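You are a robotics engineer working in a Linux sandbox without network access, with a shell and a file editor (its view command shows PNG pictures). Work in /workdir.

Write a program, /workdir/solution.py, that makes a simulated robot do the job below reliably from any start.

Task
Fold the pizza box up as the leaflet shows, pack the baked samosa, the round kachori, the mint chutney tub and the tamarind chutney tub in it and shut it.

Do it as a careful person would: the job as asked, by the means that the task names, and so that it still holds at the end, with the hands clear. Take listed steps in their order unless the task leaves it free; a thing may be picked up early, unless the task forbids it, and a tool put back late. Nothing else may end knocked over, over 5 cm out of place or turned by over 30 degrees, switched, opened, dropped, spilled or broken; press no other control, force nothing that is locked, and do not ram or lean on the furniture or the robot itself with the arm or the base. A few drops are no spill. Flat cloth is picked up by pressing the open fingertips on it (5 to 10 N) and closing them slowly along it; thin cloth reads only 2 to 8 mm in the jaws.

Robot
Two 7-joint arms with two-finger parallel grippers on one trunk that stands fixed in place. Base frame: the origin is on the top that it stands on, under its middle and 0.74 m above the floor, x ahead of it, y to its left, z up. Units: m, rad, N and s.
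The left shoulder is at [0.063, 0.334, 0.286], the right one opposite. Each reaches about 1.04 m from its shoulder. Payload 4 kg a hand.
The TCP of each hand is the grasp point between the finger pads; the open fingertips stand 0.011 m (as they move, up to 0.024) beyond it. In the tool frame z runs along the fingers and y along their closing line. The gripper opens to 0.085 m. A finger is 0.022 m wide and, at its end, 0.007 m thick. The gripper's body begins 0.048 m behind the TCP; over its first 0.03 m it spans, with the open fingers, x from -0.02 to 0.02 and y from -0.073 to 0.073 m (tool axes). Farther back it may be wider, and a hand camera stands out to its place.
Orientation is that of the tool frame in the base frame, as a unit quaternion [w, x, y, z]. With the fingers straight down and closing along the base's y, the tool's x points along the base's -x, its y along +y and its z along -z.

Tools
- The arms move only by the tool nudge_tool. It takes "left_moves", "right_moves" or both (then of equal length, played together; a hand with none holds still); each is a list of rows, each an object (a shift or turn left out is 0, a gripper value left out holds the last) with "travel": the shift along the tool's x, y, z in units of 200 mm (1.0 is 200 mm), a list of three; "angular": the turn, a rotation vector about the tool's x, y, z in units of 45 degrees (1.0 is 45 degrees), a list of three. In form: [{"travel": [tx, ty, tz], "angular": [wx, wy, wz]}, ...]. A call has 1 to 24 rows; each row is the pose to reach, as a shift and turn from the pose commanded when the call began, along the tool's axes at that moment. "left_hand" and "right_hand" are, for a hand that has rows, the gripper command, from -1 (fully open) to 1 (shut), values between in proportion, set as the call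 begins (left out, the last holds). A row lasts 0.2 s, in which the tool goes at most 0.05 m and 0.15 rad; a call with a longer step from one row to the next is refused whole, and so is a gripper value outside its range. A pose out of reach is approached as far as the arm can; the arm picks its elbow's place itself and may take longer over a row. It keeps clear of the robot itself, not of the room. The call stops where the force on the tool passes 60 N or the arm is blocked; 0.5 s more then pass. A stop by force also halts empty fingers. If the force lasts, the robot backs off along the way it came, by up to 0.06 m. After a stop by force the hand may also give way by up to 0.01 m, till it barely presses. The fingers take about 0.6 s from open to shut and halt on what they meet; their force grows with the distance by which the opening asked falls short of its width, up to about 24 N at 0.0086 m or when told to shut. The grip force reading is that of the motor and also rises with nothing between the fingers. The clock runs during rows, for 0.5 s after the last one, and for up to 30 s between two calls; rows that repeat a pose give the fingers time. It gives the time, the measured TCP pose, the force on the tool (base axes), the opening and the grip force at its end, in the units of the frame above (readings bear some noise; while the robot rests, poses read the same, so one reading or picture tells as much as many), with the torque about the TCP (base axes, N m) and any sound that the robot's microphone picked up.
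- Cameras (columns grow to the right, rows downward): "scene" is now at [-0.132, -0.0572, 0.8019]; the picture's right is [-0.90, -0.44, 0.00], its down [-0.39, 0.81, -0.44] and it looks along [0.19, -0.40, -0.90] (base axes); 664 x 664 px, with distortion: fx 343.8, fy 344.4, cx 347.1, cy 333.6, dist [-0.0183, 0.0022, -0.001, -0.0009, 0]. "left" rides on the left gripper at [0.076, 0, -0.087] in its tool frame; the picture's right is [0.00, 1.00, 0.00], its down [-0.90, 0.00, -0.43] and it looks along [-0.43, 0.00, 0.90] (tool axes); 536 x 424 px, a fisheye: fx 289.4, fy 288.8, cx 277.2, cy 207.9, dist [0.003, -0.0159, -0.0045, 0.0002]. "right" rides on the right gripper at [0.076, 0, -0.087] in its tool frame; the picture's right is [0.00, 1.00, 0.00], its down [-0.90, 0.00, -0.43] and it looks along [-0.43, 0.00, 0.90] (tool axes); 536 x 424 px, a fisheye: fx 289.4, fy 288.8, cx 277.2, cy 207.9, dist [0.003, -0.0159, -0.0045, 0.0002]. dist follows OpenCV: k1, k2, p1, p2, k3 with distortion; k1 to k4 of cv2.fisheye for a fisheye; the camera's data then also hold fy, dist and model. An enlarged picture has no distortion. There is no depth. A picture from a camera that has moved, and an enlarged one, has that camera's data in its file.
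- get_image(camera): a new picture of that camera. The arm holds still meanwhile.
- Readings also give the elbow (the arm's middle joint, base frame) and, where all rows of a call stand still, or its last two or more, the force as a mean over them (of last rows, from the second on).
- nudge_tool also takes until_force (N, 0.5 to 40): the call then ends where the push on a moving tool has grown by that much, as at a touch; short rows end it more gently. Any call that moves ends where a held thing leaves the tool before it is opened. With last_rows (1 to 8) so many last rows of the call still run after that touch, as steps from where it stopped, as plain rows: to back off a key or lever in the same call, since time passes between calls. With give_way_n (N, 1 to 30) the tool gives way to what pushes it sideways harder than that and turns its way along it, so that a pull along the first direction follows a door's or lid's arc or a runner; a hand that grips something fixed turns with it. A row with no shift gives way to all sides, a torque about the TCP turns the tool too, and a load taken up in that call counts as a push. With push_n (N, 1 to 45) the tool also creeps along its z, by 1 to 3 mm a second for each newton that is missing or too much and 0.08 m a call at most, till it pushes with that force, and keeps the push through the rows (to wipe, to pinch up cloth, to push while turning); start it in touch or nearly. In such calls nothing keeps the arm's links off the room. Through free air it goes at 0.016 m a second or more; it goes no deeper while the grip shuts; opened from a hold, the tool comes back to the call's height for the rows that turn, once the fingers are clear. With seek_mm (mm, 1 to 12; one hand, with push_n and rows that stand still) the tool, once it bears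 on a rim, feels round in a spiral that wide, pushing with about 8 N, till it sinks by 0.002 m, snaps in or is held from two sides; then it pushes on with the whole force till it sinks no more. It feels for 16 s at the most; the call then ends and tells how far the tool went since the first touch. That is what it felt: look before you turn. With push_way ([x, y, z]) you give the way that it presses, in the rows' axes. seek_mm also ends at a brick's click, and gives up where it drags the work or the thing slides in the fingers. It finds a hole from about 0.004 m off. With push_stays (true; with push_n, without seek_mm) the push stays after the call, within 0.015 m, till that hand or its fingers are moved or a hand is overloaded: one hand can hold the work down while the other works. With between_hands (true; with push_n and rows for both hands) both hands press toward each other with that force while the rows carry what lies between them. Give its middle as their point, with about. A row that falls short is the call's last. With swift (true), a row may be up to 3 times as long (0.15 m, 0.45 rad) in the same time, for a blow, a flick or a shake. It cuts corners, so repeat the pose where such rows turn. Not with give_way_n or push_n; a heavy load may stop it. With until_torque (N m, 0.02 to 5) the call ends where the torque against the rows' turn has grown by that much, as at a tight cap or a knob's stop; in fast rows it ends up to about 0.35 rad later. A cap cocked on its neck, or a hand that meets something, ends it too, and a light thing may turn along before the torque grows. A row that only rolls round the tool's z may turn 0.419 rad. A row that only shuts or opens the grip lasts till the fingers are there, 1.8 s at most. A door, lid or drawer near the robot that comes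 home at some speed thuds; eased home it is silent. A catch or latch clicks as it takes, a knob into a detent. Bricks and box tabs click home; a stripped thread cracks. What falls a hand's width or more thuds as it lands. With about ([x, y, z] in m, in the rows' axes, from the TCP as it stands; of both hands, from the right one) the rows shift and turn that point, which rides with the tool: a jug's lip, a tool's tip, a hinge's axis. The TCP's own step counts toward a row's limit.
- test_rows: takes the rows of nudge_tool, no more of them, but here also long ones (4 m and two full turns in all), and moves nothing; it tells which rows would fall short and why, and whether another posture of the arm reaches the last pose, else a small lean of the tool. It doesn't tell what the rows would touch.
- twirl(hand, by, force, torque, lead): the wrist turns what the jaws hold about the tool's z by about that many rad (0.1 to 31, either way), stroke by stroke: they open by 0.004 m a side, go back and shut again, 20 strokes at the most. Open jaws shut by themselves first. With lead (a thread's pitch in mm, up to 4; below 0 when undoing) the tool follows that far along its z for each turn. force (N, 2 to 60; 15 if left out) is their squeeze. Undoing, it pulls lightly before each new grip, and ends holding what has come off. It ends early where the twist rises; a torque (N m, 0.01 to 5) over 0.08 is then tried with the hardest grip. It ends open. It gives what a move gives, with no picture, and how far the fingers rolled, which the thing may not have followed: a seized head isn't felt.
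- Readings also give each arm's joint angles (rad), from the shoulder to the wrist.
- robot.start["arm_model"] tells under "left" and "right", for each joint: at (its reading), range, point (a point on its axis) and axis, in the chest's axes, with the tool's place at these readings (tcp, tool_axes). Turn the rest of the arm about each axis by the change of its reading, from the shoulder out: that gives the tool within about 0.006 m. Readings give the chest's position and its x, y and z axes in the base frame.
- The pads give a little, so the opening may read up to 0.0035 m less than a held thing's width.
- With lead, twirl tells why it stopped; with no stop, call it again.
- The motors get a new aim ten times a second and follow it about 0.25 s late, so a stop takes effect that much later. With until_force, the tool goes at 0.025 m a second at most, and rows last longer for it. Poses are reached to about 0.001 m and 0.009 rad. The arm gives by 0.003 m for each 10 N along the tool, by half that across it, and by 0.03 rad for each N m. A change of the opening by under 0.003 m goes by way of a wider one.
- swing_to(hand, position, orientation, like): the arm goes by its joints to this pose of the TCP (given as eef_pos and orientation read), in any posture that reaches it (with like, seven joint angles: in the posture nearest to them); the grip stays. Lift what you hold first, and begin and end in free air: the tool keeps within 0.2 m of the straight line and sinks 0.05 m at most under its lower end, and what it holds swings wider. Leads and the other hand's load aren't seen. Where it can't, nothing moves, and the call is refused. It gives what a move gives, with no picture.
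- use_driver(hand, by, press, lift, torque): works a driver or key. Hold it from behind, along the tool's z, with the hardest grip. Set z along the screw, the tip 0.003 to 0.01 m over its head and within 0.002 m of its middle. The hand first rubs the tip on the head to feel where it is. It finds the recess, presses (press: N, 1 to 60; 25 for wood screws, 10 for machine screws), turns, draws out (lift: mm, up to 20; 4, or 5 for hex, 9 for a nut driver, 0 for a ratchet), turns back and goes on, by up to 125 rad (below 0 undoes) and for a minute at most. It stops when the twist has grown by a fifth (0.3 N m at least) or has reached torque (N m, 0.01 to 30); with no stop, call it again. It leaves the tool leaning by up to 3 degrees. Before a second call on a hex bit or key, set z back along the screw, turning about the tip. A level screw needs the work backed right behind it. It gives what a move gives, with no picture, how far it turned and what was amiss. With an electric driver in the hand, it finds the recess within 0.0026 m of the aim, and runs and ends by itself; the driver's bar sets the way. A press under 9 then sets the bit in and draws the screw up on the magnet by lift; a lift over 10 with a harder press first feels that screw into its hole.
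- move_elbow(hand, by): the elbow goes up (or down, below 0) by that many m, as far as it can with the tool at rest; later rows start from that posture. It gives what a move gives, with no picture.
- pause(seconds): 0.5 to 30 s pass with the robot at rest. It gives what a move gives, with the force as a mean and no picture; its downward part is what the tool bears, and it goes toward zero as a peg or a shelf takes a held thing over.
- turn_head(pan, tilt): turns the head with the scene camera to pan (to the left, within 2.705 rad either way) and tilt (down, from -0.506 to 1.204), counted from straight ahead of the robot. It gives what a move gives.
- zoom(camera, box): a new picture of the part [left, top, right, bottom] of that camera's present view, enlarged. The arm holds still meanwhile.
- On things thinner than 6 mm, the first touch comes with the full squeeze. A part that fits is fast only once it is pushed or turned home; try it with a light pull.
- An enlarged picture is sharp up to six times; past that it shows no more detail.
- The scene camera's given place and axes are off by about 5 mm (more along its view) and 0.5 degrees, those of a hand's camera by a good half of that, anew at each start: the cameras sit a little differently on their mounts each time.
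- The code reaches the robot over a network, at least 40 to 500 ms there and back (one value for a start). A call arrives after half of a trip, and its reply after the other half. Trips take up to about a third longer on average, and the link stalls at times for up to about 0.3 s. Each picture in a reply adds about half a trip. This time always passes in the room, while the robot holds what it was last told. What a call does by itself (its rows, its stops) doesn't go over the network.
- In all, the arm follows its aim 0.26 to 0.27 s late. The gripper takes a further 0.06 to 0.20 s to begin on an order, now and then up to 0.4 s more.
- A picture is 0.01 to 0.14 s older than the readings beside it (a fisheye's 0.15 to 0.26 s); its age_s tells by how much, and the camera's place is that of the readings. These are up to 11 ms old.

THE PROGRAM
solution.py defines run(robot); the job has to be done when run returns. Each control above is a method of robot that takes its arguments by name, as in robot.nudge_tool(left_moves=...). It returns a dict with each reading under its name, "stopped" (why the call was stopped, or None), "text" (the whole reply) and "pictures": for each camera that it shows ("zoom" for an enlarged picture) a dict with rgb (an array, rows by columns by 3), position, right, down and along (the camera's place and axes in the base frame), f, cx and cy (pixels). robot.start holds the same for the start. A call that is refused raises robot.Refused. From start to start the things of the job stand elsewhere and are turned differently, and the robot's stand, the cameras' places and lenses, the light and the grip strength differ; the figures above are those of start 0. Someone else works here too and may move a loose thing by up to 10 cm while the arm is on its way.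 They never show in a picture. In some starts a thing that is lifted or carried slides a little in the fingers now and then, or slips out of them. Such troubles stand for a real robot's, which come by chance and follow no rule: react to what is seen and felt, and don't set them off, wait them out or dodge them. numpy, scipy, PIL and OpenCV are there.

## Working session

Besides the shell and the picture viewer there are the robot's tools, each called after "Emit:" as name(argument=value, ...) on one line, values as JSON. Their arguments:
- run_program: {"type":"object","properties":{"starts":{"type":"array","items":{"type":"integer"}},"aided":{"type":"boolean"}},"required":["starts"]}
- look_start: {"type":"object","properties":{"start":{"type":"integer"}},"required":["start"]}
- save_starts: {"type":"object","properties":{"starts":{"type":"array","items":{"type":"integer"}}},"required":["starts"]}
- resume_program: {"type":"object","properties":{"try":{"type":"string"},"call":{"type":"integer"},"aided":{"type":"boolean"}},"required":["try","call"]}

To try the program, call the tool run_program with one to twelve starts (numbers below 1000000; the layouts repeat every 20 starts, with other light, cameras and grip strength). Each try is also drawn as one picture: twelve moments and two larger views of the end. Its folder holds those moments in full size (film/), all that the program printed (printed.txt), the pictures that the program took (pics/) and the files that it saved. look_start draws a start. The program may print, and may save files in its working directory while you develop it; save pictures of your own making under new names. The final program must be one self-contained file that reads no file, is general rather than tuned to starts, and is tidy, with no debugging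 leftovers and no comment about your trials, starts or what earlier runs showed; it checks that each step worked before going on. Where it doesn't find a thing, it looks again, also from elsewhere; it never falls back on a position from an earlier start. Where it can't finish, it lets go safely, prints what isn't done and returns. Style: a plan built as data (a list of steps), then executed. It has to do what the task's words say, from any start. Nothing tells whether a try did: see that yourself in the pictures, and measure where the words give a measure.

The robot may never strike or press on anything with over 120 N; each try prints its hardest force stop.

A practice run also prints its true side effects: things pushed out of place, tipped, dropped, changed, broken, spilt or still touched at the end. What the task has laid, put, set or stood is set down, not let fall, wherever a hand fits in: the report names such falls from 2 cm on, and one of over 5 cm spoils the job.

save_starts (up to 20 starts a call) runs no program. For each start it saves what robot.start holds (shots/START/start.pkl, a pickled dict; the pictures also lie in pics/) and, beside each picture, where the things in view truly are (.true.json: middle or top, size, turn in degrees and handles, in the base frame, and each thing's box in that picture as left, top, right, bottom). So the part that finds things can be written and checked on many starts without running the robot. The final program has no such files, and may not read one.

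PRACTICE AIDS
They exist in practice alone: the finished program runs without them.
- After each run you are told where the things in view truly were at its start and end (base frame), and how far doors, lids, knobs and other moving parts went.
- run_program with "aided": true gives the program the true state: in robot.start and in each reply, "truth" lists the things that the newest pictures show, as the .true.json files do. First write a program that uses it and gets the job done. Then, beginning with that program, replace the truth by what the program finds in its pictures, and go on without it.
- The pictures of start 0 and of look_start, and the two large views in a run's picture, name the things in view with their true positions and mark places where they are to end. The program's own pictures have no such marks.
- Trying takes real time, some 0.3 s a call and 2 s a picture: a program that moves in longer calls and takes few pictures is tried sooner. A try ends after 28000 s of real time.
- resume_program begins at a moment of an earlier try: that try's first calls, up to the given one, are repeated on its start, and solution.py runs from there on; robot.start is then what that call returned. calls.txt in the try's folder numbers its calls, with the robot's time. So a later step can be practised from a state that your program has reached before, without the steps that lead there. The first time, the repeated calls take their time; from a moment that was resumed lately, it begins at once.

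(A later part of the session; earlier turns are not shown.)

```bash
cd /workdir/dev/src; cat 00_head.py 10_arm.py
```

```text
"""Fold a flat pizza box as its leaflet shows, pack four snacks in it and shut it.

Lengths are in metres, forces in newtons, and angles in degrees unless a name says otherwise.
"""
import itertools
from collections import namedtuple

import cv2
import numpy as np
from numpy.linalg import inv, norm
from scipy import ndimage
from scipy.spatial.transform import Rotation

HANDS = ("left", "right")
OTHER = {"left": "right", "right": "left"}


class Failed(Exception):
    """A step could not be done."""


# ---------------------------------------------------------------- poses

def frame(rotation=np.eye(3), origin=(0, 0, 0)):
    pose = np.eye(4)
    pose[:3, :3], pose[:3, 3] = rotation, origin
    return pose


def shift(x=0.0, y=0.0, z=0.0):
    return frame(origin=(x, y, z))


def sin(angle):
    return np.sin(np.radians(angle))


def cos(angle):
    return np.cos(np.radians(angle))


def rx(a):
    return frame([[1, 0, 0], [0, cos(a), -sin(a)], [0, sin(a), cos(a)]])


def ry(a):
    return frame([[cos(a), 0, sin(a)], [0, 1, 0], [-sin(a), 0, cos(a)]])


def rz(a):
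    return frame([[cos(a), -sin(a), 0], [sin(a), cos(a), 0], [0, 0, 1]])


def turn_of(vector):
    return Rotation.from_rotvec(vector).as_matrix()


def vector_of(rotation):
    return Rotation.from_matrix(rotation).as_rotvec()


def place(pose, points):
    return np.asarray(points, float) @ pose[:3, :3].T + pose[:3, 3]


def heading(pose):
    return np.degrees(np.arctan2(pose[1, 0], pose[0, 0]))


def wrap(angle):
    return (angle + 180) % 360 - 180


def unit(vectors):
    return vectors / np.maximum(norm(vectors, axis=-1, keepdims=True), 1e-9)


DOWN = frame(np.diag([-1.0, 1.0, -1.0]))


def lean_and_yaw(pose):
    """Split a tool's orientation into its lean off the vertical (a rotation vector) and its yaw."""
    along = pose[:3, 2]
    lean = unit(np.cross([0, 0, -1.0], along)) * np.arccos(np.clip(-along[2], -1, 1))
    return lean, heading(turn_of(-lean) @ pose[:3, :3] @ DOWN[:3, :3])


def line(start, goal, stride=0.046, turns=0):
    """Poses from start (left out) to goal, a row apart; turns adds whole turns of yaw."""
    (lean0, yaw0), (lean1, yaw1) = lean_and_yaw(start), lean_and_yaw(goal)
    spin = wrap(yaw1 - yaw0) + 360 * turns
    travel = goal[:3, 3] - start[:3, 3]
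    count = int(np.ceil(max(norm(travel) / stride, (norm(lean1 - lean0) + abs(np.radians(spin))) / 0.14, 0.5)))
    return [frame(turn_of(lean0 + s * (lean1 - lean0)), start[:3, 3] + s * travel) @ rz(yaw0 + s * spin) @ DOWN
            for s in np.arange(1, count + 1) / count]


def through(start, poses, stride=0.046):
    rows = [start]
    for pose in poses:
        rows += line(rows[-1], pose, stride)
    return rows[1:]


def raised(pose, by):
    return shift(z=by) @ pose


# ---------------------------------------------------------------- the arms

OPEN = 0.085                     # widest opening of the jaws
PAD_HALF, PAD_THICK = 0.011, 0.0075
STIFFNESS = 1900.0               # N/m with which a fingertip resists being pushed off its aim
TRUNK = np.array([(-0.03 - 0.07 * z, 0, z, 0.055) for z in np.arange(0.03, 0.9, 0.05)])


def tip_length(width):
    """How far the fingertips stand beyond the TCP at this opening."""
    return np.sqrt(0.059 ** 2 - (width / 2 - 0.005) ** 2) - 0.0348


def hand_balls(width):
    """The hand as balls (x, y, z, radius) in the tool frame. The first four are the pads."""
    tip, half = tip_length(width), width / 2
    pairs = [(0, half + 0.004, tip - 0.011, 0.010), (0, half + 0.007, tip - 0.028, 0.012),
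             (0, half + 0.008, tip - 0.050, 0.017), (0, half + 0.026, tip - 0.052, 0.015),
             (0, 0.045 + half / 2.6, tip - 0.076, 0.016), (0, 0.020, -0.068, 0.023),
             (0, 0.050, -0.085, 0.018), (0.045, 0.025, -0.165, 0.030)]
    singles = [(0, 0, -0.100, 0.040), (0.076, 0, -0.095, 0.021), (0.050, 0, -0.115, 0.020),
               (0, 0, -0.135, 0.041), (0, 0, -0.175, 0.043), (0, 0, -0.22, 0.045), (0, 0, -0.265, 0.050)]
    return np.array([(x, s * y, z, r) for x, y, z, r in pairs for s in (1, -1)] + singles)


def gaps(balls, others):
    """Least gap between every set of balls (n, a, 4) and every other one (m, b, 4), as (n, m)."""
    a, b = balls.reshape(-1, 4).astype(np.float32), others.reshape(-1, 4).astype(np.float32)
    square = (a[:, :3] ** 2).sum(1)[:, None] + (b[:, :3] ** 2).sum(1) - 2 * a[:, :3] @ b[:, :3].T
    gap = np.sqrt(np.maximum(square, 0)) - a[:, 3:] - b[:, 3]
    return gap.reshape(len(balls), -1, len(b)).min(1).reshape(len(balls), len(others), -1).min(2)


class Arm:
    """Kinematics and bulk of one arm. All methods work on whole arrays of postures or poses."""

    def __init__(self, model, chest):
        self.at, self.limits = np.array(model["at"]), np.array(model["range"])
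        self.points = place(chest, model["point"])
        self.axes = unit(np.array(model["axis"]) @ chest[:3, :3].T)
        self.tool = chest @ frame(np.array(model["tool_axes"]).T, model["tcp"])
        self.shoulder = np.r_[self.points[0, :2], self.points[1, 2]]
        self.upper, self.fore = norm(self.points[3] - self.points[1]), norm(self.points[5] - self.points[3])
        self.hand = norm(self.tool[:3, 3] - self.points[5])
        self.wrist_axis = unit(np.cross(self.points[5] - self.points[3], self.tool[:3, 2])) @ self.tool[:3, :3]
        self.stub = np.array([np.r_[self.shoulder - (0, 0, drop), radius]
                              for drop, radius in [(0, 0.062)] + [(drop, 0.052) for drop in np.arange(0.05, 0.3, 0.04)]])

    def forward(self, joints):
        """Tool poses, joint points and joint axes for postures (n, 7)."""
        pose = np.tile(np.eye(4), (len(joints), 1, 1))
        points, axes = np.empty((2, len(joints), 7, 3))
        for i, (point, axis) in enumerate(zip(self.points, self.axes)):
            points[:, i], axes[:, i] = pose[:, :3, :3] @ point + pose[:, :3, 3], pose[:, :3, :3] @ axis
            cross, angle = np.cross(np.eye(3), axis), (joints[:, i] - self.at[i])[:, None, None]
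            step = np.tile(np.eye(4), (len(joints), 1, 1))
            step[:, :3, :3] += np.sin(angle) * cross + (1 - np.cos(angle)) * cross @ cross
            step[:, :3, 3] = point - step[:, :3, :3] @ point
            pose = pose @ step
        return pose @ self.tool, points, axes

    def follow(self, joints, paths):
        """Predict the least joint motion along paths (n, k, 4, 4): postures, elbows and the misses."""
        joints = np.tile(joints, (len(paths), 1))
        postures, elbows, misses = [], [], []
        for goal in paths.swapaxes(0, 1):
            for last in (False, False, False, True):
                pose, points, axes = self.forward(joints)
                error = np.c_[goal[:, :3, 3] - pose[:, :3, 3],
                              np.cross(pose[:, :3, :3], goal[:, :3, :3], axis=1).sum(2) / 2]
                if not last:
                    columns = np.concatenate([np.cross(axes, pose[:, None, :3, 3] - points), axes], 2)
                    gain = np.linalg.solve(columns.swapaxes(1, 2) @ columns + 1e-4 * np.eye(6), error[..., None])
                    joints = np.clip(joints + np.clip((columns @ gain)[..., 0], -0.25, 0.25), *self.limits.T)
            postures.append(joints)
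            elbows.append(points[:, 3])
            misses.append(norm(error * (1, 1, 1, 0.2, 0.2, 0.2), axis=1))
        return np.stack(postures, 1), np.stack(elbows, 1), np.stack(misses, 1)

    def elbow_up(self, poses):
        """The highest elbow for each tool pose of paths (..., k, 4, 4), and how much reach is to spare there."""
        reach = poses[..., :3, 3] - self.hand * poses[..., :3, 2] - self.shoulder
        length, along = norm(reach, axis=-1, keepdims=True), unit(reach)
        foot = np.clip((length ** 2 + self.upper ** 2 - self.fore ** 2) / (2 * length), -self.upper, self.upper)
        elbow = foot * along + np.sqrt(self.upper ** 2 - foot ** 2) * unit((0, 0, 1) - along * along[..., 2:])
        nearest = np.sqrt(self.upper ** 2 + self.fore ** 2 + 2 * self.upper * self.fore * np.cos(self.limits[3, 1]))
        bend = np.arccos(np.clip((unit(reach - elbow) * poses[..., :3, 2]).sum(-1), -1, 1))
        wrist_axis = (np.cross(reach - elbow, poses[..., :3, 2])[..., None] * poses[..., :3, :3]).sum(-2)
        roll = np.arctan2(np.cross(wrist_axis, self.wrist_axis)[..., 2], wrist_axis @ self.wrist_axis)
        roll = np.unwrap((self.at[6] + roll * (self.axes[6] @ self.tool[:3, 2]) + np.pi) % (2 * np.pi) - np.pi)
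        spare = np.minimum.reduce([length[..., 0] - nearest, self.upper + self.fore - 0.01 - length[..., 0],
                                   0.1 * (self.limits[5, 1] - bend), norm(reach[..., :2], axis=-1) - 0.15,
                                   0.06 * (self.limits[6, 1] - 0.13 - np.abs(roll))])
        self.roll = roll
        return self.shoulder + elbow, spare

    def balls(self, poses, elbows, width):
        """The hand, forearm and upper arm as balls (..., b, 4)."""
        hand = hand_balls(width)
        wrists = poses[..., :3, 3] - self.hand * poses[..., :3, 2]
        centres = [hand[:, :3] @ poses[..., :3, :3].swapaxes(-1, -2) + poses[..., None, :3, 3]]
        for start, end, count in ((wrists, elbows, 6), (elbows, self.shoulder, 7)):
            centres.append(start[..., None, :] + (np.arange(count) / count)[:, None] * (end - start)[..., None, :])
        centres = np.concatenate(centres, -2)
        radii = np.r_[hand[:, 3], 0.055, 0.048, 0.045, 0.045, 0.048, 0.055, 0.062, 0.055, [0.05] * 5]
        return np.concatenate([centres, np.broadcast_to(radii[:, None], centres.shape[:-1] + (1,))], -1)


def rows_from(start, poses):
    return [dict(travel=(step[:3, 3] / 0.2).tolist(), angular=(vector_of(step[:3, :3]) / (np.pi / 4)).tolist())
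            for step in inv(start) @ np.array(poses)]


class Rig:
    """The robot behind poses in the base frame. It keeps track of where each hand was told to be."""

    def __init__(self, robot):
        self.robot, self.reading = robot, robot.start
        chest = frame(np.array(robot.start["chest axes"]).T, robot.start["chest position"])
        self.arms = {hand: Arm(robot.start["arm_model"][hand], chest) for hand in HANDS}
        self.aim = {hand: self.pose(hand) for hand in HANDS}
        self.width = {hand: OPEN for hand in HANDS}
        self.heard, self.laden = "", False

    def pose(self, hand):
        w, x, y, z = self.reading[hand + "_orientation"]
        return frame(Rotation.from_quat([x, y, z, w]).as_matrix(), self.reading[hand + "_eef_pos"])

    def force(self, hand):
        return np.array(self.reading[hand + "_ft_force"])

    def opening(self, hand):
        return self.reading[hand + "_grip_width"]

    def joints(self, hand):
        return np.array(self.reading[hand + "_joint angles"])

    def balls(self, hand):
        elbow = self.arms[hand].forward(self.joints(hand)[None])[1][0, 3]
        return self.arms[hand].balls(self.pose(hand), elbow, self.width[hand])

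    def call(self, tool, **arguments):
        self.reading = getattr(self.robot, tool)(**arguments)
        self.heard += "".join(text for text in self.reading["text"].splitlines() if "click" in text)
        return self.reading["stopped"]

    def move(self, hand, poses, width=None, stride=0.046, **options):
        """Go through the poses; returns why the hand stopped early, or None."""
        rows = through(self.aim[hand], poses, stride)
        if width is not None:
            self.width[hand] = width
            options[hand + "_hand"] = float(np.clip(1 - 2 * width / OPEN, -1, 1))
        for part in np.array_split(np.array(rows), (len(rows) + 23) // 24):
            options[hand + "_moves"] = rows_from(self.aim[hand], part)
            stopped = self.call("nudge_tool", **options)
            options.pop(hand + "_hand", None)
            here = self.pose(hand)
            if stopped and "row's line" in stopped:
                fine = np.array(through(self.aim[hand], part, 0.0002))
                self.aim[hand] = fine[np.argmin(norm(fine[:, :3, 3] - here[:3, 3], axis=1))]
            elif stopped or "out of reach" in self.reading["text"]:
                self.aim[hand] = here
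                stopped = stopped or "out of reach"
            else:
                self.aim[hand] = part[-1]
            if stopped:
                return stopped
        return None

    def go(self, hand, poses, width=None, stride=0.046):
        """A move that has to arrive. Card that springs out of the jaws on the way is no reason to stop."""
        stopped = self.move(hand, poses, width, stride)
        if stopped and "left the tool" in stopped and not self.laden:
            stopped = self.move(hand, poses[-1:], width, stride)
        if stopped:
            raise Failed(f"the {hand} hand did not arrive: {stopped}")

    def can(self, hand, poses):
        """Whether the robot itself finds these poses within its reach, one after the other."""
        rows = through(self.aim[hand], poses)
        rows = [rows[i] for i in np.unique(np.linspace(len(rows) - 1, 0, 24).round().astype(int))]
        try:
            return "fall short" not in self.robot.test_rows(**{hand + "_moves": rows_from(self.aim[hand], rows)})["text"]
        except self.robot.Refused:
            return True

    def touch(self, hand, goal, force):
        """Feel towards the goal; tells whether something was met. The aim runs ahead of the hand."""
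        ahead = shift(*0.008 * unit(goal[:3, 3] - self.aim[hand][:3, 3])) @ goal
        stopped = self.move(hand, [ahead], stride=0.0035, until_force=force)
        if stopped and "as was asked" not in stopped:
            raise Failed(f"the {hand} hand did not arrive: {stopped}")
        return bool(stopped)

    def picture(self, camera):
        return self.robot.get_image(camera=camera)["pictures"][camera]
```

```bash
cd /workdir/dev/src; cat 20_box.py 50_plan.py
```

```text
# ---------------------------------------------------------------- the box
# The box's frame lies on the counter under the floor's middle, with y towards the lid. A panel's
# frame lies in the middle of its crease, with x out to its free edge and z out of its inner face.

CARD = 0.003
Panel = namedtuple("Panel", "parent crease outline")


def mirrored(*corners):
    return np.array(list(corners) + [(x, -y) for x, y in reversed(corners)])


def make_panels():
    ear = np.array([(0, -0.023), (0.058, -0.023), (0.058, 0.012), (0.042, 0.023), (0, 0.023)])
    wing = np.array([(0, -0.084), (0.0424, -0.068), (0.0424, 0.037), (0.036, 0.053), (0.026, 0.067), (0, 0.085)])
    panels = {
        "floor": Panel(None, shift(z=CARD / 2), mirrored((-0.0915, 0.0965), (0.0915, 0.0965))),
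        "front wall": Panel("floor", shift(y=-0.0965) @ rz(-90), mirrored((0, 0.0915), (0.051, 0.0915))),
        "wall top": Panel("front wall", shift(0.051), mirrored((0, 0.088), (0.0067, 0.088))),
        "inner wall": Panel("wall top", shift(0.0067), mirrored((0, 0.088), (0.0485, 0.0855))),
        "back wall": Panel("floor", shift(y=0.0965) @ rz(90), mirrored((0, 0.0915), (0.0512, 0.0915))),
        "lid": Panel("back wall", shift(0.0512), mirrored((0, 0.087), (0.1826, 0.087))),
        "flap": Panel("lid", shift(0.1826), mirrored((0, 0.0826), (0.043, 0.0706))),
    }
    for name, s in (("right", 1), ("left", -1)):
        side = name + " side"
        panels[side] = Panel("floor", shift(s * 0.0915) @ rz(90 - s * 90), mirrored((0, 0.0935), (0.050, 0.0935)))
        for end, e in (("front", -s), ("back", s)):
            panels[f"{name} {end} ear"] = Panel(side, shift(0.025, e * 0.0935) @ rz(e * 90), ear * (1, -e))
        panels[name + " wing"] = Panel("lid", shift(0.0913, -s * 0.087) @ rz(-s * 90), wing * (1, -s))
    return panels


PANELS = make_panels()


def length_of(name):
    return PANELS[name].outline[:, 0].max()


class Box:
    """Where the box lies and how far each panel is folded."""

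    def __init__(self, pose, angles=()):
        self.pose, self.angles = pose, {**dict.fromkeys(PANELS, 0.0), **dict(angles)}

    def folded(self, angles):
        return Box(self.pose, {**self.angles, **angles})

    def panels(self):
        poses = {None: self.pose}
        for name, panel in PANELS.items():
            poses[name] = poses[panel.parent] @ panel.crease @ ry(-self.angles[name])
        return {name: poses[name] for name in PANELS}

    def crease(self, name):
        """The panel's frame as it would be if it were not folded."""
        return self.panels()[name] @ ry(self.angles[name])

    def distance(self, points, skip=()):
        nearest = np.full(points.shape[:-1], np.inf)
        for name, pose in self.panels().items():
            if name not in skip:
                local, outline = place(inv(pose), points), PANELS[name].outline
                beyond = local[..., :2] - np.clip(local[..., :2], outline.min(0), outline.max(0))
                nearest = np.minimum(nearest, np.sqrt((beyond ** 2).sum(-1) + local[..., 2] ** 2) - CARD / 2)
        return nearest


# ---------------------------------------------------------------- choosing hands and routes

Way = namedtuple("Way", "cost style poses")          # one way for a hand to do its part of a step
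Choice = namedtuple("Choice", "score hand way balls")
Stance = namedtuple("Stance", "pose joints balls")
APART = 0.02                                         # the least gap between the two arms
ROOMY = 0.03                                         # a gap beyond which more room is of no use


def ways(path, styles):
    """The ways along path(*style) for all combinations of styles, each a dict of value: cost."""
    return [Way(sum(options[value] for options, value in zip(styles, style)), style, np.array(path(*style)))
            for style in itertools.product(*styles)]


def crossings(start, goal, height, bow):
    """Rows up to a height, across in a bow away from the robot, and down, with the wrist turning either way."""
    top = [raised(pose, max(0, height - pose[2, 3])) for pose in (start, goal)]
    for turns in (0, -np.sign(wrap(lean_and_yaw(goal)[1] - lean_and_yaw(start)[1]))):
        across = line(*top, 0.036 if bow else 0.046, turns)
        arch = bow * np.sin(np.linspace(0, np.pi, len(across) + 1))[1:]
        yield ((line(start, top[0]) if top[0][2, 3] > start[2, 3] else [])
               + [shift(out) @ pose for out, pose in zip(arch, across)]
               + (line(top[1], goal) if top[1][2, 3] > goal[2, 3] else []))


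class Planner:
    """Finds which hand does what, and collision-free routes there."""

    def __init__(self, rig, scene):
        self.rig, self.scene = rig, scene

    def room(self, hand, balls, skip=(), box=None):
        """Least gap of each posture (..., b, 4) from all but the other arm; pads may touch the work."""
        centres, radii = balls[..., :3], balls[..., 3]
        gap = self.scene.distance(centres, skip) - radii
        work = np.minimum((box or self.scene.box).distance(centres, skip), centres[..., 2]) - radii
        gap[..., 4:] = np.minimum(gap, work + 0.012)[..., 4:]
        fixed = np.r_[TRUNK, self.rig.arms[OTHER[hand]].stub]
        own = self.rig.arms[hand].stub
        gap[..., :-2] = np.minimum(gap[..., :-2], gaps(balls[..., :-2, :].reshape(-1, 1, 4), fixed[None])
                                   .reshape(gap[..., :-2].shape))
        gap[..., :-10] = np.minimum(gap[..., :-10], gaps(balls[..., :-10, :].reshape(-1, 1, 4), own[None])
                                    .reshape(gap[..., :-10].shape))
        return gap.min(-1)

    def rank(self, hand, options, width, skip=(), box=None, keep=40):
        """The best of the ways that this hand can reach with room to spare."""
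        arm, poses = self.rig.arms[hand], np.array([way.poses for way in options])
        elbows, spare = arm.elbow_up(poses)
        reached = np.flatnonzero(spare.min(1) > 0.005)
        if not len(reached):
            return []
        balls = arm.balls(poses[reached], elbows[reached], width)
        room = self.room(hand, balls, skip, box).min(1)
        choices = [Choice(min(gap, ROOMY) + min(spare[i].min(), ROOMY) / 2 - options[i].cost, hand, options[i], body)
                   for i, gap, body in zip(reached, room, balls) if gap > 0.006]
        return sorted(choices, key=lambda choice: -choice.score)[:keep]

    def pairs(self, work, width, holds, skip=(), box=None):
        """(score, worker's choice, holder's choice) for all that go together, the best first."""
        found = []
        for hand in HANDS:
            workers = self.rank(hand, work, width, skip, box, keep=24)
            holders = workers and self.rank(OTHER[hand], holds, 0.0, box=box, keep=300)
            if holders:
                bodies = np.array([choice.balls[-1] for choice in holders])
                for worker in workers:
                    apart = gaps(worker.balls, bodies).min(0) - APART
                    scores = np.minimum(apart, ROOMY) + [choice.score for choice in holders]
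                    found += [(worker.score + scores[i], worker, holders[i])
                              for i in np.argsort(-np.where(apart > 0, scores, -1))[:2] if apart[i] > 0]
        return sorted(found, key=lambda pair: -pair[0])

    def stance(self, hand):
        return Stance(self.rig.aim[hand], self.rig.joints(hand), self.rig.balls(hand))

    def route(self, hand, stance, poses, width, other, load=0.0):
        """Rows from a stance to poses[0] after which the other poses can follow, and the last stance.

        load is how far something held hangs below the TCP. Without such rows the result is None.
        """
        start, goal, side = stance.pose, poses[0], 1 if hand == "left" else -1
        direct = [rows for height, bow in ((0, 0), (0.16, 0), (0.16, 0.12), (0.23, 0), (0.23, 0.12), (0.30, 0), (0.30, 0.12), (0.40, 0))
                  for rows in crossings(start, goal, height, bow)]
        found = self.best_route(hand, stance, direct, poses, width, other, load)
        if not found:
            steps = (-0.1 * start[:3, 2], (0, 0.12 * side, 0.04), (0.1, 0.05 * side, 0.04))
            found = self.best_route(hand, stance, [
                line(start, shift(*step) @ start) + rows for step in steps for height in (0.16, 0.32)
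                for rows in crossings(shift(*step) @ start, goal, height, 0)], poses, width, other, load)
        return found

    def best_route(self, hand, stance, routes, poses, width, other, load):
        arm, goal, tail = self.rig.arms[hand], poses[0], through(poses[0], poses[1:], 0.1)
        longest = max(map(len, routes))
        paths = np.array([rows + [goal] * (longest - len(rows)) + tail for rows in routes])
        joints, elbows, misses = arm.follow(stance.joints, paths)
        balls = arm.balls(paths, elbows, width)
        moving = balls[:, :longest]
        pads = moving[:, :, :4, :3] - (0, 0, load)
        near = np.minimum(self.scene.box.distance(pads), self.scene.distance(pads)) - (0.03 if load else 0.012)
        gap = np.minimum(self.room(hand, moving), near.min(-1) + 0.01)
        apart = gaps(balls.reshape(-1, *balls.shape[2:]), other[None]).reshape(len(routes), -1)
        apart -= APART + np.minimum(apart[:, :1] - APART - 0.012, 0) * (np.arange(apart.shape[1]) < 3)
        gap = np.minimum(gap - np.minimum(gap[:, :1] - 0.012, 0), apart[:, :longest] + 0.004).min(1)
        slack = (arm.limits[:, 1] - np.abs(joints))[..., [0, 2, 4, 6]].min(2)
        good = ((misses.max(1) < 0.004) & (gap > 0.008) & (apart.min(1) > -0.004)
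                & (slack[:, longest - 1:].min(1) > 0.15) & (np.abs(np.diff(joints, axis=1)).max((1, 2)) < 0.5))
        if not good.any():
            return None
        merit = np.minimum(gap, ROOMY) + 0.02 * np.minimum(slack.min(1), 0.5) - [0.0004 * len(rows) for rows in routes]
        best = np.argmax(np.where(good, merit, -np.inf))
        return routes[best], Stance(poses[-1], joints[best, -1], balls[best, -1])

    def parkings(self, hand, stance, other):
        """Routes to places high up on the hand's own side."""
        side = 1 if hand == "left" else -1
        for x, y in ((0.42, 0.30), (0.38, 0.55), (0.25, 0.72), (0.50, 0.12)):
            for yaw in (0, 90 * side, -90 * side):
                pose = shift(x, side * y, 0.32) @ rz(yaw) @ DOWN
                found = self.route(hand, stance, [pose], self.rig.width[hand], other)
                if found:
                    yield found
                    break

    def approach(self, hand, poses, width, load=0.0):
        """Moves (hand, rows) that bring a hand to poses[0], with the other making way if it has to."""
        own, other = self.stance(hand), self.stance(OTHER[hand])
        for rows, aside in itertools.chain([(None, other)], self.parkings(OTHER[hand], other, own.balls)):
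            found = self.route(hand, own, poses, width, aside.balls, load)
            if found:
                yield [(OTHER[hand], rows)] * bool(rows) + [(hand, found[0])], found[1], aside
```

```bash
cd /workdir/dev/src; cat 60_job.py
```

```text
# ---------------------------------------------------------------- the hands at work

HOLD_FORCE = 40.0                # with which the holding hand presses the box on the counter
GENTLY = 0.004                   # length of a row that lands a finger on something hard


def back_face(crease, u, z, width, lean, stoop, flip):
    """The tool with the back of one finger facing a crease, its lowest corner u out and z up from it."""
    return (crease @ shift(u, 0, z) @ rx(lean) @ ry(-stoop)
            @ shift(width / 2 + PAD_THICK, PAD_HALF * np.sign(lean), tip_length(width)) @ rz(90 * flip) @ DOWN)


def poker(spot, lean, stoop, flip):
    """The shut tool with its narrow side facing along -x of the spot and its lowest corner on the spot."""
    return (spot @ rx(lean) @ ry(-stoop) @ shift(PAD_HALF, PAD_THICK * np.sign(lean), tip_length(0))
            @ rz(90 + 90 * flip) @ DOWN)


def hold_ways(box, spots):
    """Ways to press shut fingers on these spots (x, y): cost of the box's floor."""
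    def path(spot, azimuth, tilt):
        pose = (box.pose @ shift(*spot, CARD) @ rz(azimuth) @ ry(tilt) @ DOWN
                @ shift(PAD_HALF, 0, -tip_length(0)))
        return [raised(pose, 0.075), raised(pose, 0.012), pose]
    return ways(path, [spots, dict.fromkeys(range(0, 360, 30), 0), {15: 0, 27: 0.001, 37: 0.003, 46: 0.005, 55: 0.009}])


LEANS = {0: 0, 12: 0.004, -12: 0.004, 24: 0.012, -24: 0.012}
STOOPS = {0: 0, 9: 0.007, 18: 0.022}
FRONT_STRIP = ("front wall", "wall top", "inner wall")
BEHIND_FRONT = {(x, y): 0.04 * abs(x) for x in (-0.04, 0, 0.04) for y in (0, 0.025, 0.05)}
FLIPS = {1: 0, -1: 0}


class Job:
    """The steps of the job. Each one checks its own result and raises Failed if it went wrong."""

    def __init__(self, robot):
        self.rig = Rig(robot)
        self.scene = Scene(self.rig)
        self.planner = Planner(self.rig, self.scene)
        self.holder, self.way_off = None, []

    @property
    def box(self):
        return self.scene.box

    def travel(self, moves, widths):
        for hand, rows in moves:
            self.rig.go(hand, rows, widths.get(hand), stride=0.05)
            if norm((self.rig.pose(hand) - rows[-1])[:3, 3]) > 0.005:
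                print("resync", hand, (self.rig.pose(hand) - rows[-1])[:3, 3])
                self.rig.aim[hand] = self.rig.pose(hand)
                self.rig.go(hand, rows[-1:])

    def lift_elbow(self, hand):
        best = self.rig.arms[hand].elbow_up(self.rig.pose(hand)[None])[0][0]
        if best[2] - self.rig.reading[hand + "_elbow"][2] > 0.03:
            self.rig.call("move_elbow", hand=hand, by=float(best[2] - self.rig.reading[hand + "_elbow"][2]))

    def let_go(self):
        """Take the holding hand off the box, after the other hand if that is in its way."""
        if self.holder:
            hand, self.holder = self.holder, None
            arm, other, poses = self.rig.arms[hand], OTHER[hand], np.array(self.way_off)
            body = arm.balls(poses, arm.elbow_up(poses)[0], 0.0).reshape(-1, 4)
            if gaps(self.rig.balls(other)[None], body[None]).min() < APART + 0.015:
                for rows, _ in itertools.islice(self.planner.parkings(other, self.planner.stance(other), self.rig.balls(hand)), 1):
                    self.travel([(other, rows)], {})
            self.rig.go(hand, self.way_off, stride=0.04)
            self.box.pose = self.resting

    def press(self, hand, poses):
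        """Land the holding hand on the box by way of these poses, and press straight down."""
        rig = self.rig
        rig.go(hand, list(poses[1:-1]) + line(poses[-2], raised(poses[-1], -0.012), 1.5 * GENTLY), stride=0.025)
        self.holder, self.way_off = hand, list(poses[::-1])
        if rig.force(hand)[2] < 3:
            raise Failed("the box was not felt under the holding hand")
        for _ in range(4):
            force = rig.force(hand)
            if abs(force[2] / HOLD_FORCE - 1) < 0.09:
                break
            self.way_off.insert(0, rig.aim[hand])
            give = (rig.pose(hand)[2, 3] - rig.aim[hand][2, 3]) / force[2]
            more = np.r_[force[:2] * HOLD_FORCE / max(force[2], 10) / STIFFNESS, (force[2] - HOLD_FORCE) * give]
            rig.go(hand, [shift(*np.clip(more, -0.015, 0.015)) @ rig.aim[hand]], stride=0.008)

    def team_up(self, path, styles, width, spots, skip=(), holds=None, box=None):
        """One hand holds the box down and the other goes to the start of a path. Returns it and its style."""
        planner, work = self.planner, ways(path, styles)
        for hand in HANDS:
            self.lift_elbow(hand)
        for _, worker, holder in planner.pairs(work, width, holds or hold_ways(self.box, spots), skip, box)[:16]:
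            for moves, holding, aside in itertools.islice(planner.approach(holder.hand, holder.way.poses, 0.0), 2):
                found = planner.route(worker.hand, aside, worker.way.poses, width, holding.balls)
                if found:
                    self.travel(moves, {holder.hand: 0.0})
                    self.press(holder.hand, holder.way.poses)
                    self.resting, self.scene.box = self.box.pose, box or self.box
                    if not self.rig.can(worker.hand, found[0] + list(worker.way.poses[1:])):
                        print("  test_rows says no")
                    self.travel([(worker.hand, found[0])], {worker.hand: width})
                    return worker.hand, worker.way.style
        raise Failed("the hands have no room for this")

    def catch_edge(self, hand, finger, reach, push):
        """Slide a fingertip along the counter till it pushes on a panel's edge with about this force.

        Returns the edge's place, how far the aim lies beyond it, and the counter's height.
        """
        rig, down, lean = self.rig, -0.003, (push - 3) / STIFFNESS + 0.003
        outward = unit(finger(1, 0)[:3, 3] - finger(0, 0)[:3, 3])
        rig.go(hand, [finger(reach + 0.009, z) for z in (0.012, 0.005, 0.002, 0, down)], stride=0.03)
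        down += np.clip((rig.force(hand)[2] - 4) / STIFFNESS, -0.0015, 0.001)
        for _ in range(4):
            rig.go(hand, [finger(reach - lean, down)], stride=GENTLY)
            force = rig.force(hand) @ outward
            if force > 0.9 * push:
                break
            lean += min((1.1 * push - force) / STIFFNESS * 1.4, 0.006)
        else:
            raise Failed("the panel's edge was not felt")
        edge = reach + (rig.pose(hand) - finger(reach, 0))[:3, 3] @ outward
        self.note("caught", hand, edge, edge - reach + lean, down)
        return edge, edge - reach + lean, down

    def lift_edge(self, hand, finger, reach, push, scrub):
        """Lift a panel that lies flat to 65 degrees. finger(u, z) is the tool u out and z up from its crease.

        Friction on the edge lifts it at first, by the angle scrub. The panel then springs back to a
        little above the counter, and the fingertip takes it again, now from below its edge.
        """
        rig = self.rig
        outward = unit(finger(1, 0)[:3, 3] - finger(0, 0)[:3, 3])
        edge, lean, down = self.catch_edge(hand, finger, reach, push)

        def arc(inward, sink, angles):
            return [finger((edge - inward) * cos(a), max((edge - inward) * sin(a) - sink, down)) for a in angles]

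        clear = finger(edge + 0.005, 0.3 * reach * sin(scrub))
        rig.go(hand, arc(lean, 0.002, scrub * np.array([0, 0.2, 0.45, 0.7, 1, 1, 0.65]))
               + [clear] + line(clear, finger(edge + 0.005, down), 0.8 * GENTLY))
        self.note("scrubbed", hand)
        rig.go(hand, [finger(edge, down)] + arc(0.8 * lean, 0.0045, (0, 8, 14, 21)) + arc(0.5 * lean, 0.0045, (30, 41, 53, 65)))
        self.note("lifted", hand)
        if rig.force(hand) @ outward < 0.08 / reach:
            rig.go(hand, [raised(rig.aim[hand], 0.05)])
            raise Failed("its edge slipped off the finger")

    def bear_down(self, hand, force, seconds):
        """Press straight down with about this force for a while: a crease sets the more, the longer it is held."""
        for _ in range(4):
            missing = force - self.rig.force(hand)[2]
            if missing < 0.15 * force:
                break
            self.rig.go(hand, [raised(self.rig.aim[hand], -missing / 2900)], stride=0.005)
        self.rig.call("pause", seconds=seconds)

    def fold_side(self, name):
        """Raise a side wall and press it right over, so that it springs back to about upright."""
        rig, reach = self.rig, length_of(name)

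        def finger(style, u, z):
            return poker(self.box.crease(name) @ shift(u, style[0], z), *style[1:])

        def on_arc(style, angle, radius=0.041):
            return finger(style, radius * cos(angle) + 0.0015 * sin(angle), radius * sin(angle) - 0.0015 * cos(angle))

        def path(*style):
            return [finger(style, reach + 0.01, 0.08), finger(style, reach + 0.01, 0), on_arc(style, 90),
                    on_arc(style, 175), raised(on_arc(style, 90), 0.05)]

        along = {0: 0, 0.03: 0.006, -0.03: 0.006, 0.06: 0.015, -0.06: 0.015}
        away = -np.sign(PANELS[name].crease[0, 3])
        spots = {(away * x, y): 0.3 * abs(y) for x in (0.01, 0.04) for y in (-0.06, -0.03, 0, 0.03, 0.06)}
        ears = [name.replace("side", end + " ear") for end in ("front", "back")]
        hand, style = self.team_up(path, [along, LEANS, STOOPS, FLIPS], 0.0, spots, [name] + ears)
        self.lift_edge(hand, lambda u, z: finger(style, u, z), reach, 15, 32)
        rig.go(hand, [on_arc(style, a) for a in (78, 92, 106, 120, 134)]
               + [finger(style, -0.042, 0.022), finger(style, -0.049, 0.010)])
        self.bear_down(hand, 28, 7.5)
        self.note("pressed", hand)
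        rig.go(hand, [finger(style, -0.046, 0.006), finger(style, -0.044, 0.018)], stride=0.015)
        rig.go(hand, [on_arc(style, a) for a in range(145, 60, -13)] + [finger(style, 0.03, 0.1)])
        self.box.angles.update({name: 82.0, ears[0]: -35.0, ears[1]: -35.0})
        self.note("released", hand)

    def fold_ear(self, name):
        """Sweep an ear round almost to its side wall, so that it springs back to about square.

        The fingertip keeps low and turns with the ear: a higher push would tip the wall and jam the ear.
        """
        side, end = (1 if "right" in name else -1), (-1 if "front" in name else 1)

        def finger(style, angle, radius=0.038, z=0.007):
            (lean, inward), flip = style
            along, normal = np.array([-side * sin(angle), end * cos(angle), 0]), np.array([side * cos(angle), end * sin(angle), 0])
            turn = rx(-end * lean) @ ry(-side * inward) @ rz(side * end * np.clip(angle, -25, 140) + 90 + 90 * flip) @ DOWN
            depth, low = np.abs(np.array([normal, (0, 0, 1)]) @ turn[:3, :2]) @ (PAD_HALF, PAD_THICK)
            tip = (side * 0.0915, end * 0.0935, z + low) + radius * along + (depth + CARD / 2) * normal
            return self.box.pose @ shift(*tip) @ turn @ shift(z=-tip_length(0))

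        def path(*style):
            return ([finger(style, -68, 0.05, 0.08), finger(style, -68, 0.05)]
                    + [finger(style, a) for a in (0, 60, 120, 162)] + [finger(style, 60, z=0.08)])

        spots = {(x, -end * y): 0 for x in (-0.04, 0, 0.04) for y in (0, 0.03, 0.06)}
        leans = {(0, 0): 0.004, (10, 0): 0, (20, 0): 0, (30, 0): 0.004, (20, 10): 0.008, (30, 10): 0.008}
        hand, style = self.team_up(path, [leans, FLIPS], 0.0, spots, [name, PANELS[name].parent])
        self.rig.go(hand, [finger(style, -68, 0.05), finger(style, -50, 0.044)] + [finger(style, a) for a in range(-34, 163, 14)], stride=0.03)
        self.note("swept", hand)
        self.rig.go(hand, [finger(style, a) for a in range(146, 60, -14)] + [finger(style, 60, z=0.08)], stride=0.03)
        self.box.angles[name] = 84.0
        self.note("released", hand)

    def drag(self, goal, spot=(0, 0)):
        """Slide the box to another place with shut fingers pressed on its floor."""
        rig, start = self.rig, self.box.pose

        def tips(pose, style, z):
            return (pose @ shift(*spot, CARD + z) @ rz(style[0]) @ ry(style[1]) @ DOWN
                    @ shift(PAD_HALF * np.sign(style[1]), 0, -tip_length(0)))

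        def path(*style):
            return [tips(start, style, 0.08), tips(start, style, 0), tips(goal, style, 0), tips(goal, style, 0.08)]

        self.let_go()
        options = ways(path, [dict.fromkeys(range(0, 360, 30), 0), {0: 0, 15: 0.002, -15: 0.002, 30: 0.006, -30: 0.006}])
        hand, style = self.reach_for(options, 0.0, list(PANELS))
        rig.go(hand, [tips(start, style, 0.01), tips(start, style, -0.005), tips(start, style, -0.005)], stride=0.025)
        self.note("pressed", hand)
        rig.go(hand, line(tips(start, style, -0.005), tips(goal, style, -0.005), 0.012), stride=0.02)
        self.note("dragged", hand)
        rig.go(hand, [tips(goal, style, 0.004), tips(goal, style, 0.08)])
        self.box.pose = goal
        self.note("off", hand)

    def reach_for(self, options, width, skip=(), load=0.0):
        """Bring the better hand to the start of one of these ways. Returns the hand and the way's style."""
        choices = [choice for hand in HANDS for choice in self.planner.rank(hand, options, width, skip, keep=8)]
        for choice in sorted(choices, key=lambda choice: -choice.score):
            for moves, _, _ in self.planner.approach(choice.hand, choice.way.poses, width, load):
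                self.travel(moves, {choice.hand: width})
                return choice.hand, choice.way.style
        raise Failed("no hand can get there")

    def on_inner_wall(self, angles, along):
        """The point (out, up) from the front crease that lies so far along the inner wall's outer face."""
        box = self.box.folded(dict(zip(FRONT_STRIP, angles)))
        return place(inv(box.crease("front wall")) @ box.panels()["inner wall"], (along, 0, -CARD / 2))[::2]

    def roll_front(self):
        """Stand the front wall up and roll the inner wall down over the ears."""
        rig, reach = self.rig, 0.1067

        def finger(style, u, z):
            return poker(self.box.crease("front wall") @ shift(u, style[0], z), *style[1:])

        def path(*style):
            return [finger(style, *p) for p in ((reach + 0.01, 0.08), (reach + 0.01, 0), (0.06, 0.07), (-0.021, 0.09), (-0.059, 0.032), (-0.028, 0.014), (-0.04, 0.1))]

        spots = {(x, y): 0.04 * abs(x) for x in (-0.04, 0, 0.04) for y in (0.025, 0.05)}
        hand, style = self.team_up(path, [{0: 0}, LEANS, {0: 0}, FLIPS], 0.0, spots, FRONT_STRIP)
        self.lift_edge(hand, lambda u, z: finger(style, u, z), reach, 12, 24)
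        rig.go(hand, [finger(style, u / 1000, z / 1000) for u, z in ((12, 90), (-20, 92), (-38, 82), (-44, 64), (-50, 46), (-68, 36))], stride=0.012)
        self.roll_home(hand, lambda u, z: finger(style, u, z))

    def roll_home(self, hand, finger):
        rig = self.rig
        rig.go(hand, [finger(u / 1000, z / 1000) for u, z in ((-56, 18), (-47, 9), (-42, 5), (-35, 5))], stride=0.012)
        self.note("floor", hand)
        rig.go(hand, [finger(u / 1000, z / 1000) for u, z in ((-26, 13), (-20, 17), (-14, 20), (-9, 22))], stride=0.005)
        self.note("in", hand)
        rig.go(hand, [finger(-0.025, 0.016), finger(-0.04, 0.03), finger(-0.04, 0.075)], stride=0.02)
        self.note("back", hand)
        rig.go(hand, [finger(-0.016, 0.075), finger(-0.016, 0.059)] + line(finger(-0.016, 0.059), finger(-0.016, 0.049), GENTLY), stride=0.02)
        self.note("on top", hand)
        self.bear_down(hand, 28, 1)
        self.note("pressed", hand, place(inv(self.box.pose) @ rig.pose(hand), (0, 0, tip_length(0))))
        rig.go(hand, [finger(-0.016, 0.06), finger(-0.016, 0.12)])
        self.box.angles.update(dict.fromkeys(FRONT_STRIP, 90.0))
        self.note("released", hand)

    def carry_box(self, goal):
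        """Slide the box to another place by one of its side walls."""
        rig, start, width = self.rig, self.box.pose, 0.04

        def jaws(pose, style, z=0.022):
            return (pose @ shift(style[0] * 0.095, 0, z) @ rx(style[1]) @ shift(z=tip_length(0)) @ rz(90 * style[2]) @ DOWN)

        def path(*style):
            return [jaws(start, style, 0.08), jaws(start, style), jaws(goal, style), jaws(goal, style, 0.08)]

        self.let_go()
        hand, style = self.reach_for(ways(path, [{s: 0 for s, n in ((1, 'right side'), (-1, 'left side')) if self.box.angles[n] > 60}, LEANS, FLIPS]), width, list(PANELS))
        rig.go(hand, [jaws(start, style)], stride=0.03)
        rig.go(hand, [jaws(start, style)], width=0.0)
        rig.go(hand, [jaws(goal, style)], stride=0.02)
        rig.go(hand, [jaws(goal, style)], width=width)
        rig.go(hand, [jaws(goal, style, 0.08)])
        self.box.pose = goal
        self.note("carried", hand)

    def raise_lid(self):
        """Stand the back wall and the lid up; they spring back more than half way.

        Friction on its edge lifts the lid off the counter, so that a slanting finger gets under it.
        """
        rig, hinge = self.rig, length_of("back wall")
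        reach = length_of("lid") + length_of("flap")

        def finger(style, u, z):
            return poker(self.box.crease("back wall") @ shift(hinge + u, style[0], z), style[1], 0, style[2])

        def under(style, wall, lid=None, radius=0.208, below=0.015):
            lid = min(14 + wall, 24) if lid is None else lid
            u, z = hinge * cos(wall) + radius * cos(wall + lid), hinge * sin(wall) + radius * sin(wall + lid)
            spot = self.box.crease("back wall") @ shift(u, style[0], z - below * cos(wall + lid))
            return poker(spot, style[1], -style[3], style[2])

        def path(*style):
            return [finger(style, reach + 0.01, 0.08), finger(style, reach + 0.01, 0), under(style, 0, 0, reach + 0.02, -0.03),
                    under(style, 30), under(style, 60), under(style, 92), under(style, 20, radius=reach + 0.03, below=-0.02)]

        spots = {(x, y): 0.04 * abs(x) for x in (-0.04, 0, 0.04) for y in (-0.04, -0.01)}
        styles = [{0: 0, 0.04: 0.004, -0.04: 0.004}, LEANS, FLIPS, {35: 0, 25: 0.008}]
        hand, style = self.team_up(path, styles, 0.0, spots, ["flap", "lid"])
        edge, lean, down = self.catch_edge(hand, lambda u, z: finger(style, u, z), reach, 9)

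        def arc(inward, angles):
            return [finger(style, (edge - inward) * cos(a), max((edge - inward) * sin(a) - 0.003, down)) for a in angles]

        rig.go(hand, arc(lean, (1.5, 5, 10, 17, 25, 34)), stride=0.035)
        self.note("scrubbed", hand)
        rig.go(hand, arc(lean, [27]) + arc(0, [18]) + arc(-0.007, [11]) + [under(style, 0, 0, reach + 0.03, -0.028)], stride=0.035)
        self.note("off", hand)
        slant = 2 * PAD_HALF * sin(style[3])
        rig.go(hand, [under(style, 0, 0, r, -slant - 0.004) for r in (reach + 0.02, 0.21)] + [under(style, a) for a in (0, 10, 20, 32, 44)], stride=0.035)
        self.note("lifting", hand)
        rig.go(hand, [under(style, a) for a in (56, 68, 80, 88, 92, 92, 92)], stride=0.035)
        self.note("up", hand)
        rig.go(hand, [under(style, a) for a in (80, 68, 56, 44, 32, 20)] + [under(style, 18, radius=reach + 0.03), under(style, 20, radius=reach + 0.03, below=-0.06)], stride=0.04)
        self.box.angles.update({"back wall": 36.0, "lid": 10.0})
        self.note("released", hand)

    def rocked(self):
        """The box as it stands when its lid is pressed flat on the counter."""
        flat = self.box.folded({"back wall": 0, "lid": 0}).panels()["lid"]
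        box = self.box.folded({"lid": self.box.angles["lid"] / 2})
        return Box(flat @ inv(box.panels()["lid"]) @ box.pose, box.angles)

    def fold_on_lid(self, name, most):
        """Press the lid flat and fold a wing or the flap over to the angle most."""
        rig, reach = self.rig, length_of(name)
        flat = self.rocked()
        wall, lid = self.box.angles["back wall"], self.box.angles["lid"]
        slopes = [(a, lid) for a in np.linspace(wall + 22, 0, 7)] + [(0, 4), (0, 0)]
        lids = [self.box.folded({"back wall": a, "lid": b}).panels()["lid"] for a, b in slopes]

        def finger(style, u, z):
            crease = flat.crease(name)
            return poker(shift(*crease[:2, 3], CARD / 2) @ rz(heading(crease)) @ shift(u, style[0], z), *style[1:])

        def on_arc(style, angle, radius=reach - 0.008):
            return finger(style, radius * cos(angle) + 0.0015 * sin(angle), radius * sin(angle) - 0.0015 * cos(angle))

        def path(*style):
            return [finger(style, reach + 0.01, 0.08), finger(style, reach + 0.01, 0), on_arc(style, 90),
                    on_arc(style, most), raised(on_arc(style, 90), 0.05)]

        def hold(spot, azimuth, tilt):
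            turn = rz(azimuth) @ ry(tilt) @ DOWN @ shift(PAD_HALF, 0, -tip_length(0))
            return [shift(*place(pose, (*spot, CARD / 2))) @ turn for pose in lids]

        spots = {(0.085, 0): 0, (0.085, 0.015): 0.001, (0.085, -0.015): 0.001}
        holds = ways(hold, [spots, dict.fromkeys(range(0, 360, 30), 0), {15: 0, 27: 0.001, 37: 0.003, 46: 0.005}])
        side = {"left wing": -1, "right wing": 1, "flap": 0}[name]
        along = {side * y: abs(y + 0.01) * 0.2 for y in (0.01, -0.01, -0.035)}
        hand, style = self.team_up(path, [along, LEANS, STOOPS, FLIPS], 0.0, spots, [name, "lid"], holds, flat)
        self.note("rocked", hand)
        self.lift_edge(hand, lambda u, z: finger(style, u, z), reach, 15, 32)
        rig.go(hand, [on_arc(style, a) for a in list(np.arange(78, most, 14)) + [most]])
        if most > 160:
            self.bear_down(hand, 14, 3)
        self.note("crushed", hand)
        rig.go(hand, [on_arc(style, a) for a in np.arange(most - 14, 0.36 * most, -13)] + [finger(style, 0.045, 0.05), finger(style, 0.045, 0.1)])
        self.box.angles[name] = 0.52 * min(most, 172)
        self.note("released", hand)

    def move_item(self, name, spot):
        """Experiment: pick a snack up and set it down on a spot (a pose)."""
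        rig, item = self.rig, TRUTH[name]
        start = shift(*item["centre"][:2]) @ rz(item["yaw"])
        yaws = {90: 0, 270: 0} if "samosa" in name else dict.fromkeys(range(0, 360, 30), 0)

        def jaws(pose, yaw, tilt, z=0.0):
            return pose @ shift(z=0.027 + z) @ rz(yaw) @ ry(tilt) @ DOWN

        def path(yaw, tilt):
            return [jaws(start, yaw, tilt, 0.09), jaws(start, yaw, tilt), jaws(start, yaw, tilt, 0.12)]

        self.let_go()
        self.scene.pts = np.array([p for p in self.scene.pts if norm(p - item["centre"]) > 0.01])
        hand, (yaw, tilt) = self.reach_for(ways(path, [yaws, {0: 0, 15: 0.01, -15: 0.01}]), OPEN)
        rig.go(hand, [jaws(start, yaw, tilt)], stride=0.03)
        rig.go(hand, [jaws(start, yaw, tilt)], width=0.0)
        held = rig.opening(hand)
        rig.go(hand, [jaws(start, yaw, tilt, 0.12)], stride=0.03)
        self.note("lifted", hand, held)
        options = ways(lambda flip: [jaws(spot, flip, tilt, 0.1), jaws(spot, flip, tilt), jaws(spot, flip, tilt, 0.09)], [{0: 0, 180: 0, 90: 0.01, 270: 0.01}])
        for choice in self.planner.rank(hand, options, held, list(PANELS)):
            for moves, _, _ in self.planner.approach(hand, choice.way.poses, held, 0.03):
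                self.travel(moves, {})
                rig.go(hand, [choice.way.poses[1]], stride=0.025)
                self.note("down", hand)
                rig.go(hand, [choice.way.poses[1]], width=held + 0.014)
                rig.go(hand, [choice.way.poses[2]], stride=0.03)
                self.note("placed", hand, place(inv(self.box.pose), TRUTH[name]["centre"]))
                return
        rig.go(hand, [jaws(start, yaw, tilt)], stride=0.03)
        rig.go(hand, [jaws(start, yaw, tilt)], width=OPEN)
        rig.go(hand, [jaws(start, yaw, tilt, 0.12)])
        print("no way to the box")

    def shut(self):
        """One hand swings the lid over and presses it down; the other tucks the flap in."""
        rig, planner, box = self.rig, self.planner, self.box

        def behind(style, angle, radius, below=0.0):
            """The pushing finger on the lid's back, this far from its hinge."""
            wall = min(90, angle, 50 + (angle - 50) * 0.68)
            lid = box.folded({"back wall": wall, "lid": angle - wall}).panels()["lid"]
            below -= 2 * PAD_HALF * max(0, sin(angle - 180 - style[1]))
            spot = shift(*place(lid, (radius, 0, -CARD / 2)) - (0, 0, below)) @ rz(heading(box.pose) + 90)
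            return poker(spot, *style)

        def before(style, y, z):
            return poker(box.pose @ shift(0, y, z - 2 * PAD_HALF * sin(style[1])) @ rz(-90), *style)

        def hinge(angle):
            return 0.095 + length_of("lid") * cos(angle)

        def swing(*style):
            return [behind(style, 24, 0.1826, -0.07)] + [behind(style, a, 0.1826, 0.018) for a in (24, 60, 88)] + [behind(style, 130, 0.125), behind(style, 180, 0.1)]

        def guide(*style):
            return [before(style, -0.115, 0.11), before(style, -0.1, 0.025), before(style, -0.14, 0.085), before(style, -0.068, 0.059)]

        self.let_go()
        skip = ["back wall", "lid", "flap", "left wing", "right wing"]
        backs, fronts = ways(swing, [LEANS, {0: 0, -10: 0.004}, FLIPS]), ways(guide, [LEANS, {-10: 0, -20: 0.004}, FLIPS])
        pairs = [(b.score + f.score + min(gaps(b.balls[-2:], f.balls).min(), ROOMY), b, f) for hand in HANDS
                 for b in planner.rank(hand, backs, 0.0, skip) for f in planner.rank(OTHER[hand], fronts, 0.0, skip)
                 if gaps(b.balls[-2:], f.balls).min() > APART]
        for _, back, front in sorted(pairs, key=lambda pair: -pair[0]):
            for moves, there, aside in itertools.islice(planner.approach(front.hand, front.way.poses[:2], 0.0), 2):
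                found = planner.route(back.hand, aside, back.way.poses, 0.0, there.balls)
                if found:
                    break
            else:
                continue
            break
        else:
            raise Failed("the hands have no room for this")
        b, f = back.way.style, front.way.style
        print("  shut", back.hand, b, f)
        self.travel(moves, {front.hand: 0.0})
        rig.go(front.hand, [before(f, -0.115, 0.025), before(f, -0.1, 0.025)], stride=0.025)
        self.travel([(back.hand, found[0])], {back.hand: 0.0})
        rig.go(back.hand, [behind(b, a, 0.1826, 0.018) for a in (24, 36, 48, 58, 68, 78, 88)]
               + [behind(b, a, r) for a, r in ((98, 0.16), (108, 0.148), (118, 0.135))], stride=0.025)
        self.note("upright", front.hand)
        rig.go(front.hand, [before(f, -0.125, 0.03), before(f, -0.14, 0.085)], stride=0.025)
        rig.go(back.hand, [behind(b, a, r) for a, r in ((128, 0.125), (138, 0.116), (148, 0.108), (160, 0.1))], stride=0.02)
        self.note("down", back.hand)
        rig.go(front.hand, [before(f, -0.112, 0.077), before(f, -0.098, 0.065), before(f, hinge(160) + 0.008, 0.059)], stride=0.012)
        self.note("tucked", front.hand)
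        for angle, over in ((166, 0.008), (171, 0.007), (176, 0.003)):
            rig.go(front.hand, [before(f, hinge(angle) + over, 0.059)], stride=0.006)
            rig.go(back.hand, [behind(b, angle, 0.1)], stride=0.006)
            self.note(str(angle), back.hand)
        rig.go(front.hand, [before(f, -0.115, 0.062), before(f, -0.125, 0.12)], stride=0.02)
        rig.go(back.hand, [behind(b, 180, 0.1)], stride=0.006)
        self.bear_down(back.hand, 14, 3)
        self.note("pressed", back.hand)
        rig.go(back.hand, [behind(b, 180, 0.1, -0.01), behind(b, 180, 0.1, -0.1)], stride=0.02)
        self.note("shut", back.hand)

    def look_down(self, point, yaw, height=0.27):
        """Bring a free hand's camera over a point, with the picture's long side across this heading."""
        def path(turn, out, lift):
            return [shift(point[0] + out, point[1], height + lift) @ rz(yaw + turn) @ DOWN]

        turns = {0: 0, 180: 0, 30: 0.004, -30: 0.004, 150: 0.004, 210: 0.004, 90: 0.01, 270: 0.01}
        options = ways(path, [turns, {0: 0, 0.06: 0.004, 0.12: 0.01}, {0: 0, 0.06: 0.004}])
        self.let_go()
        return self.reach_for(options, 0.0)[0]
```

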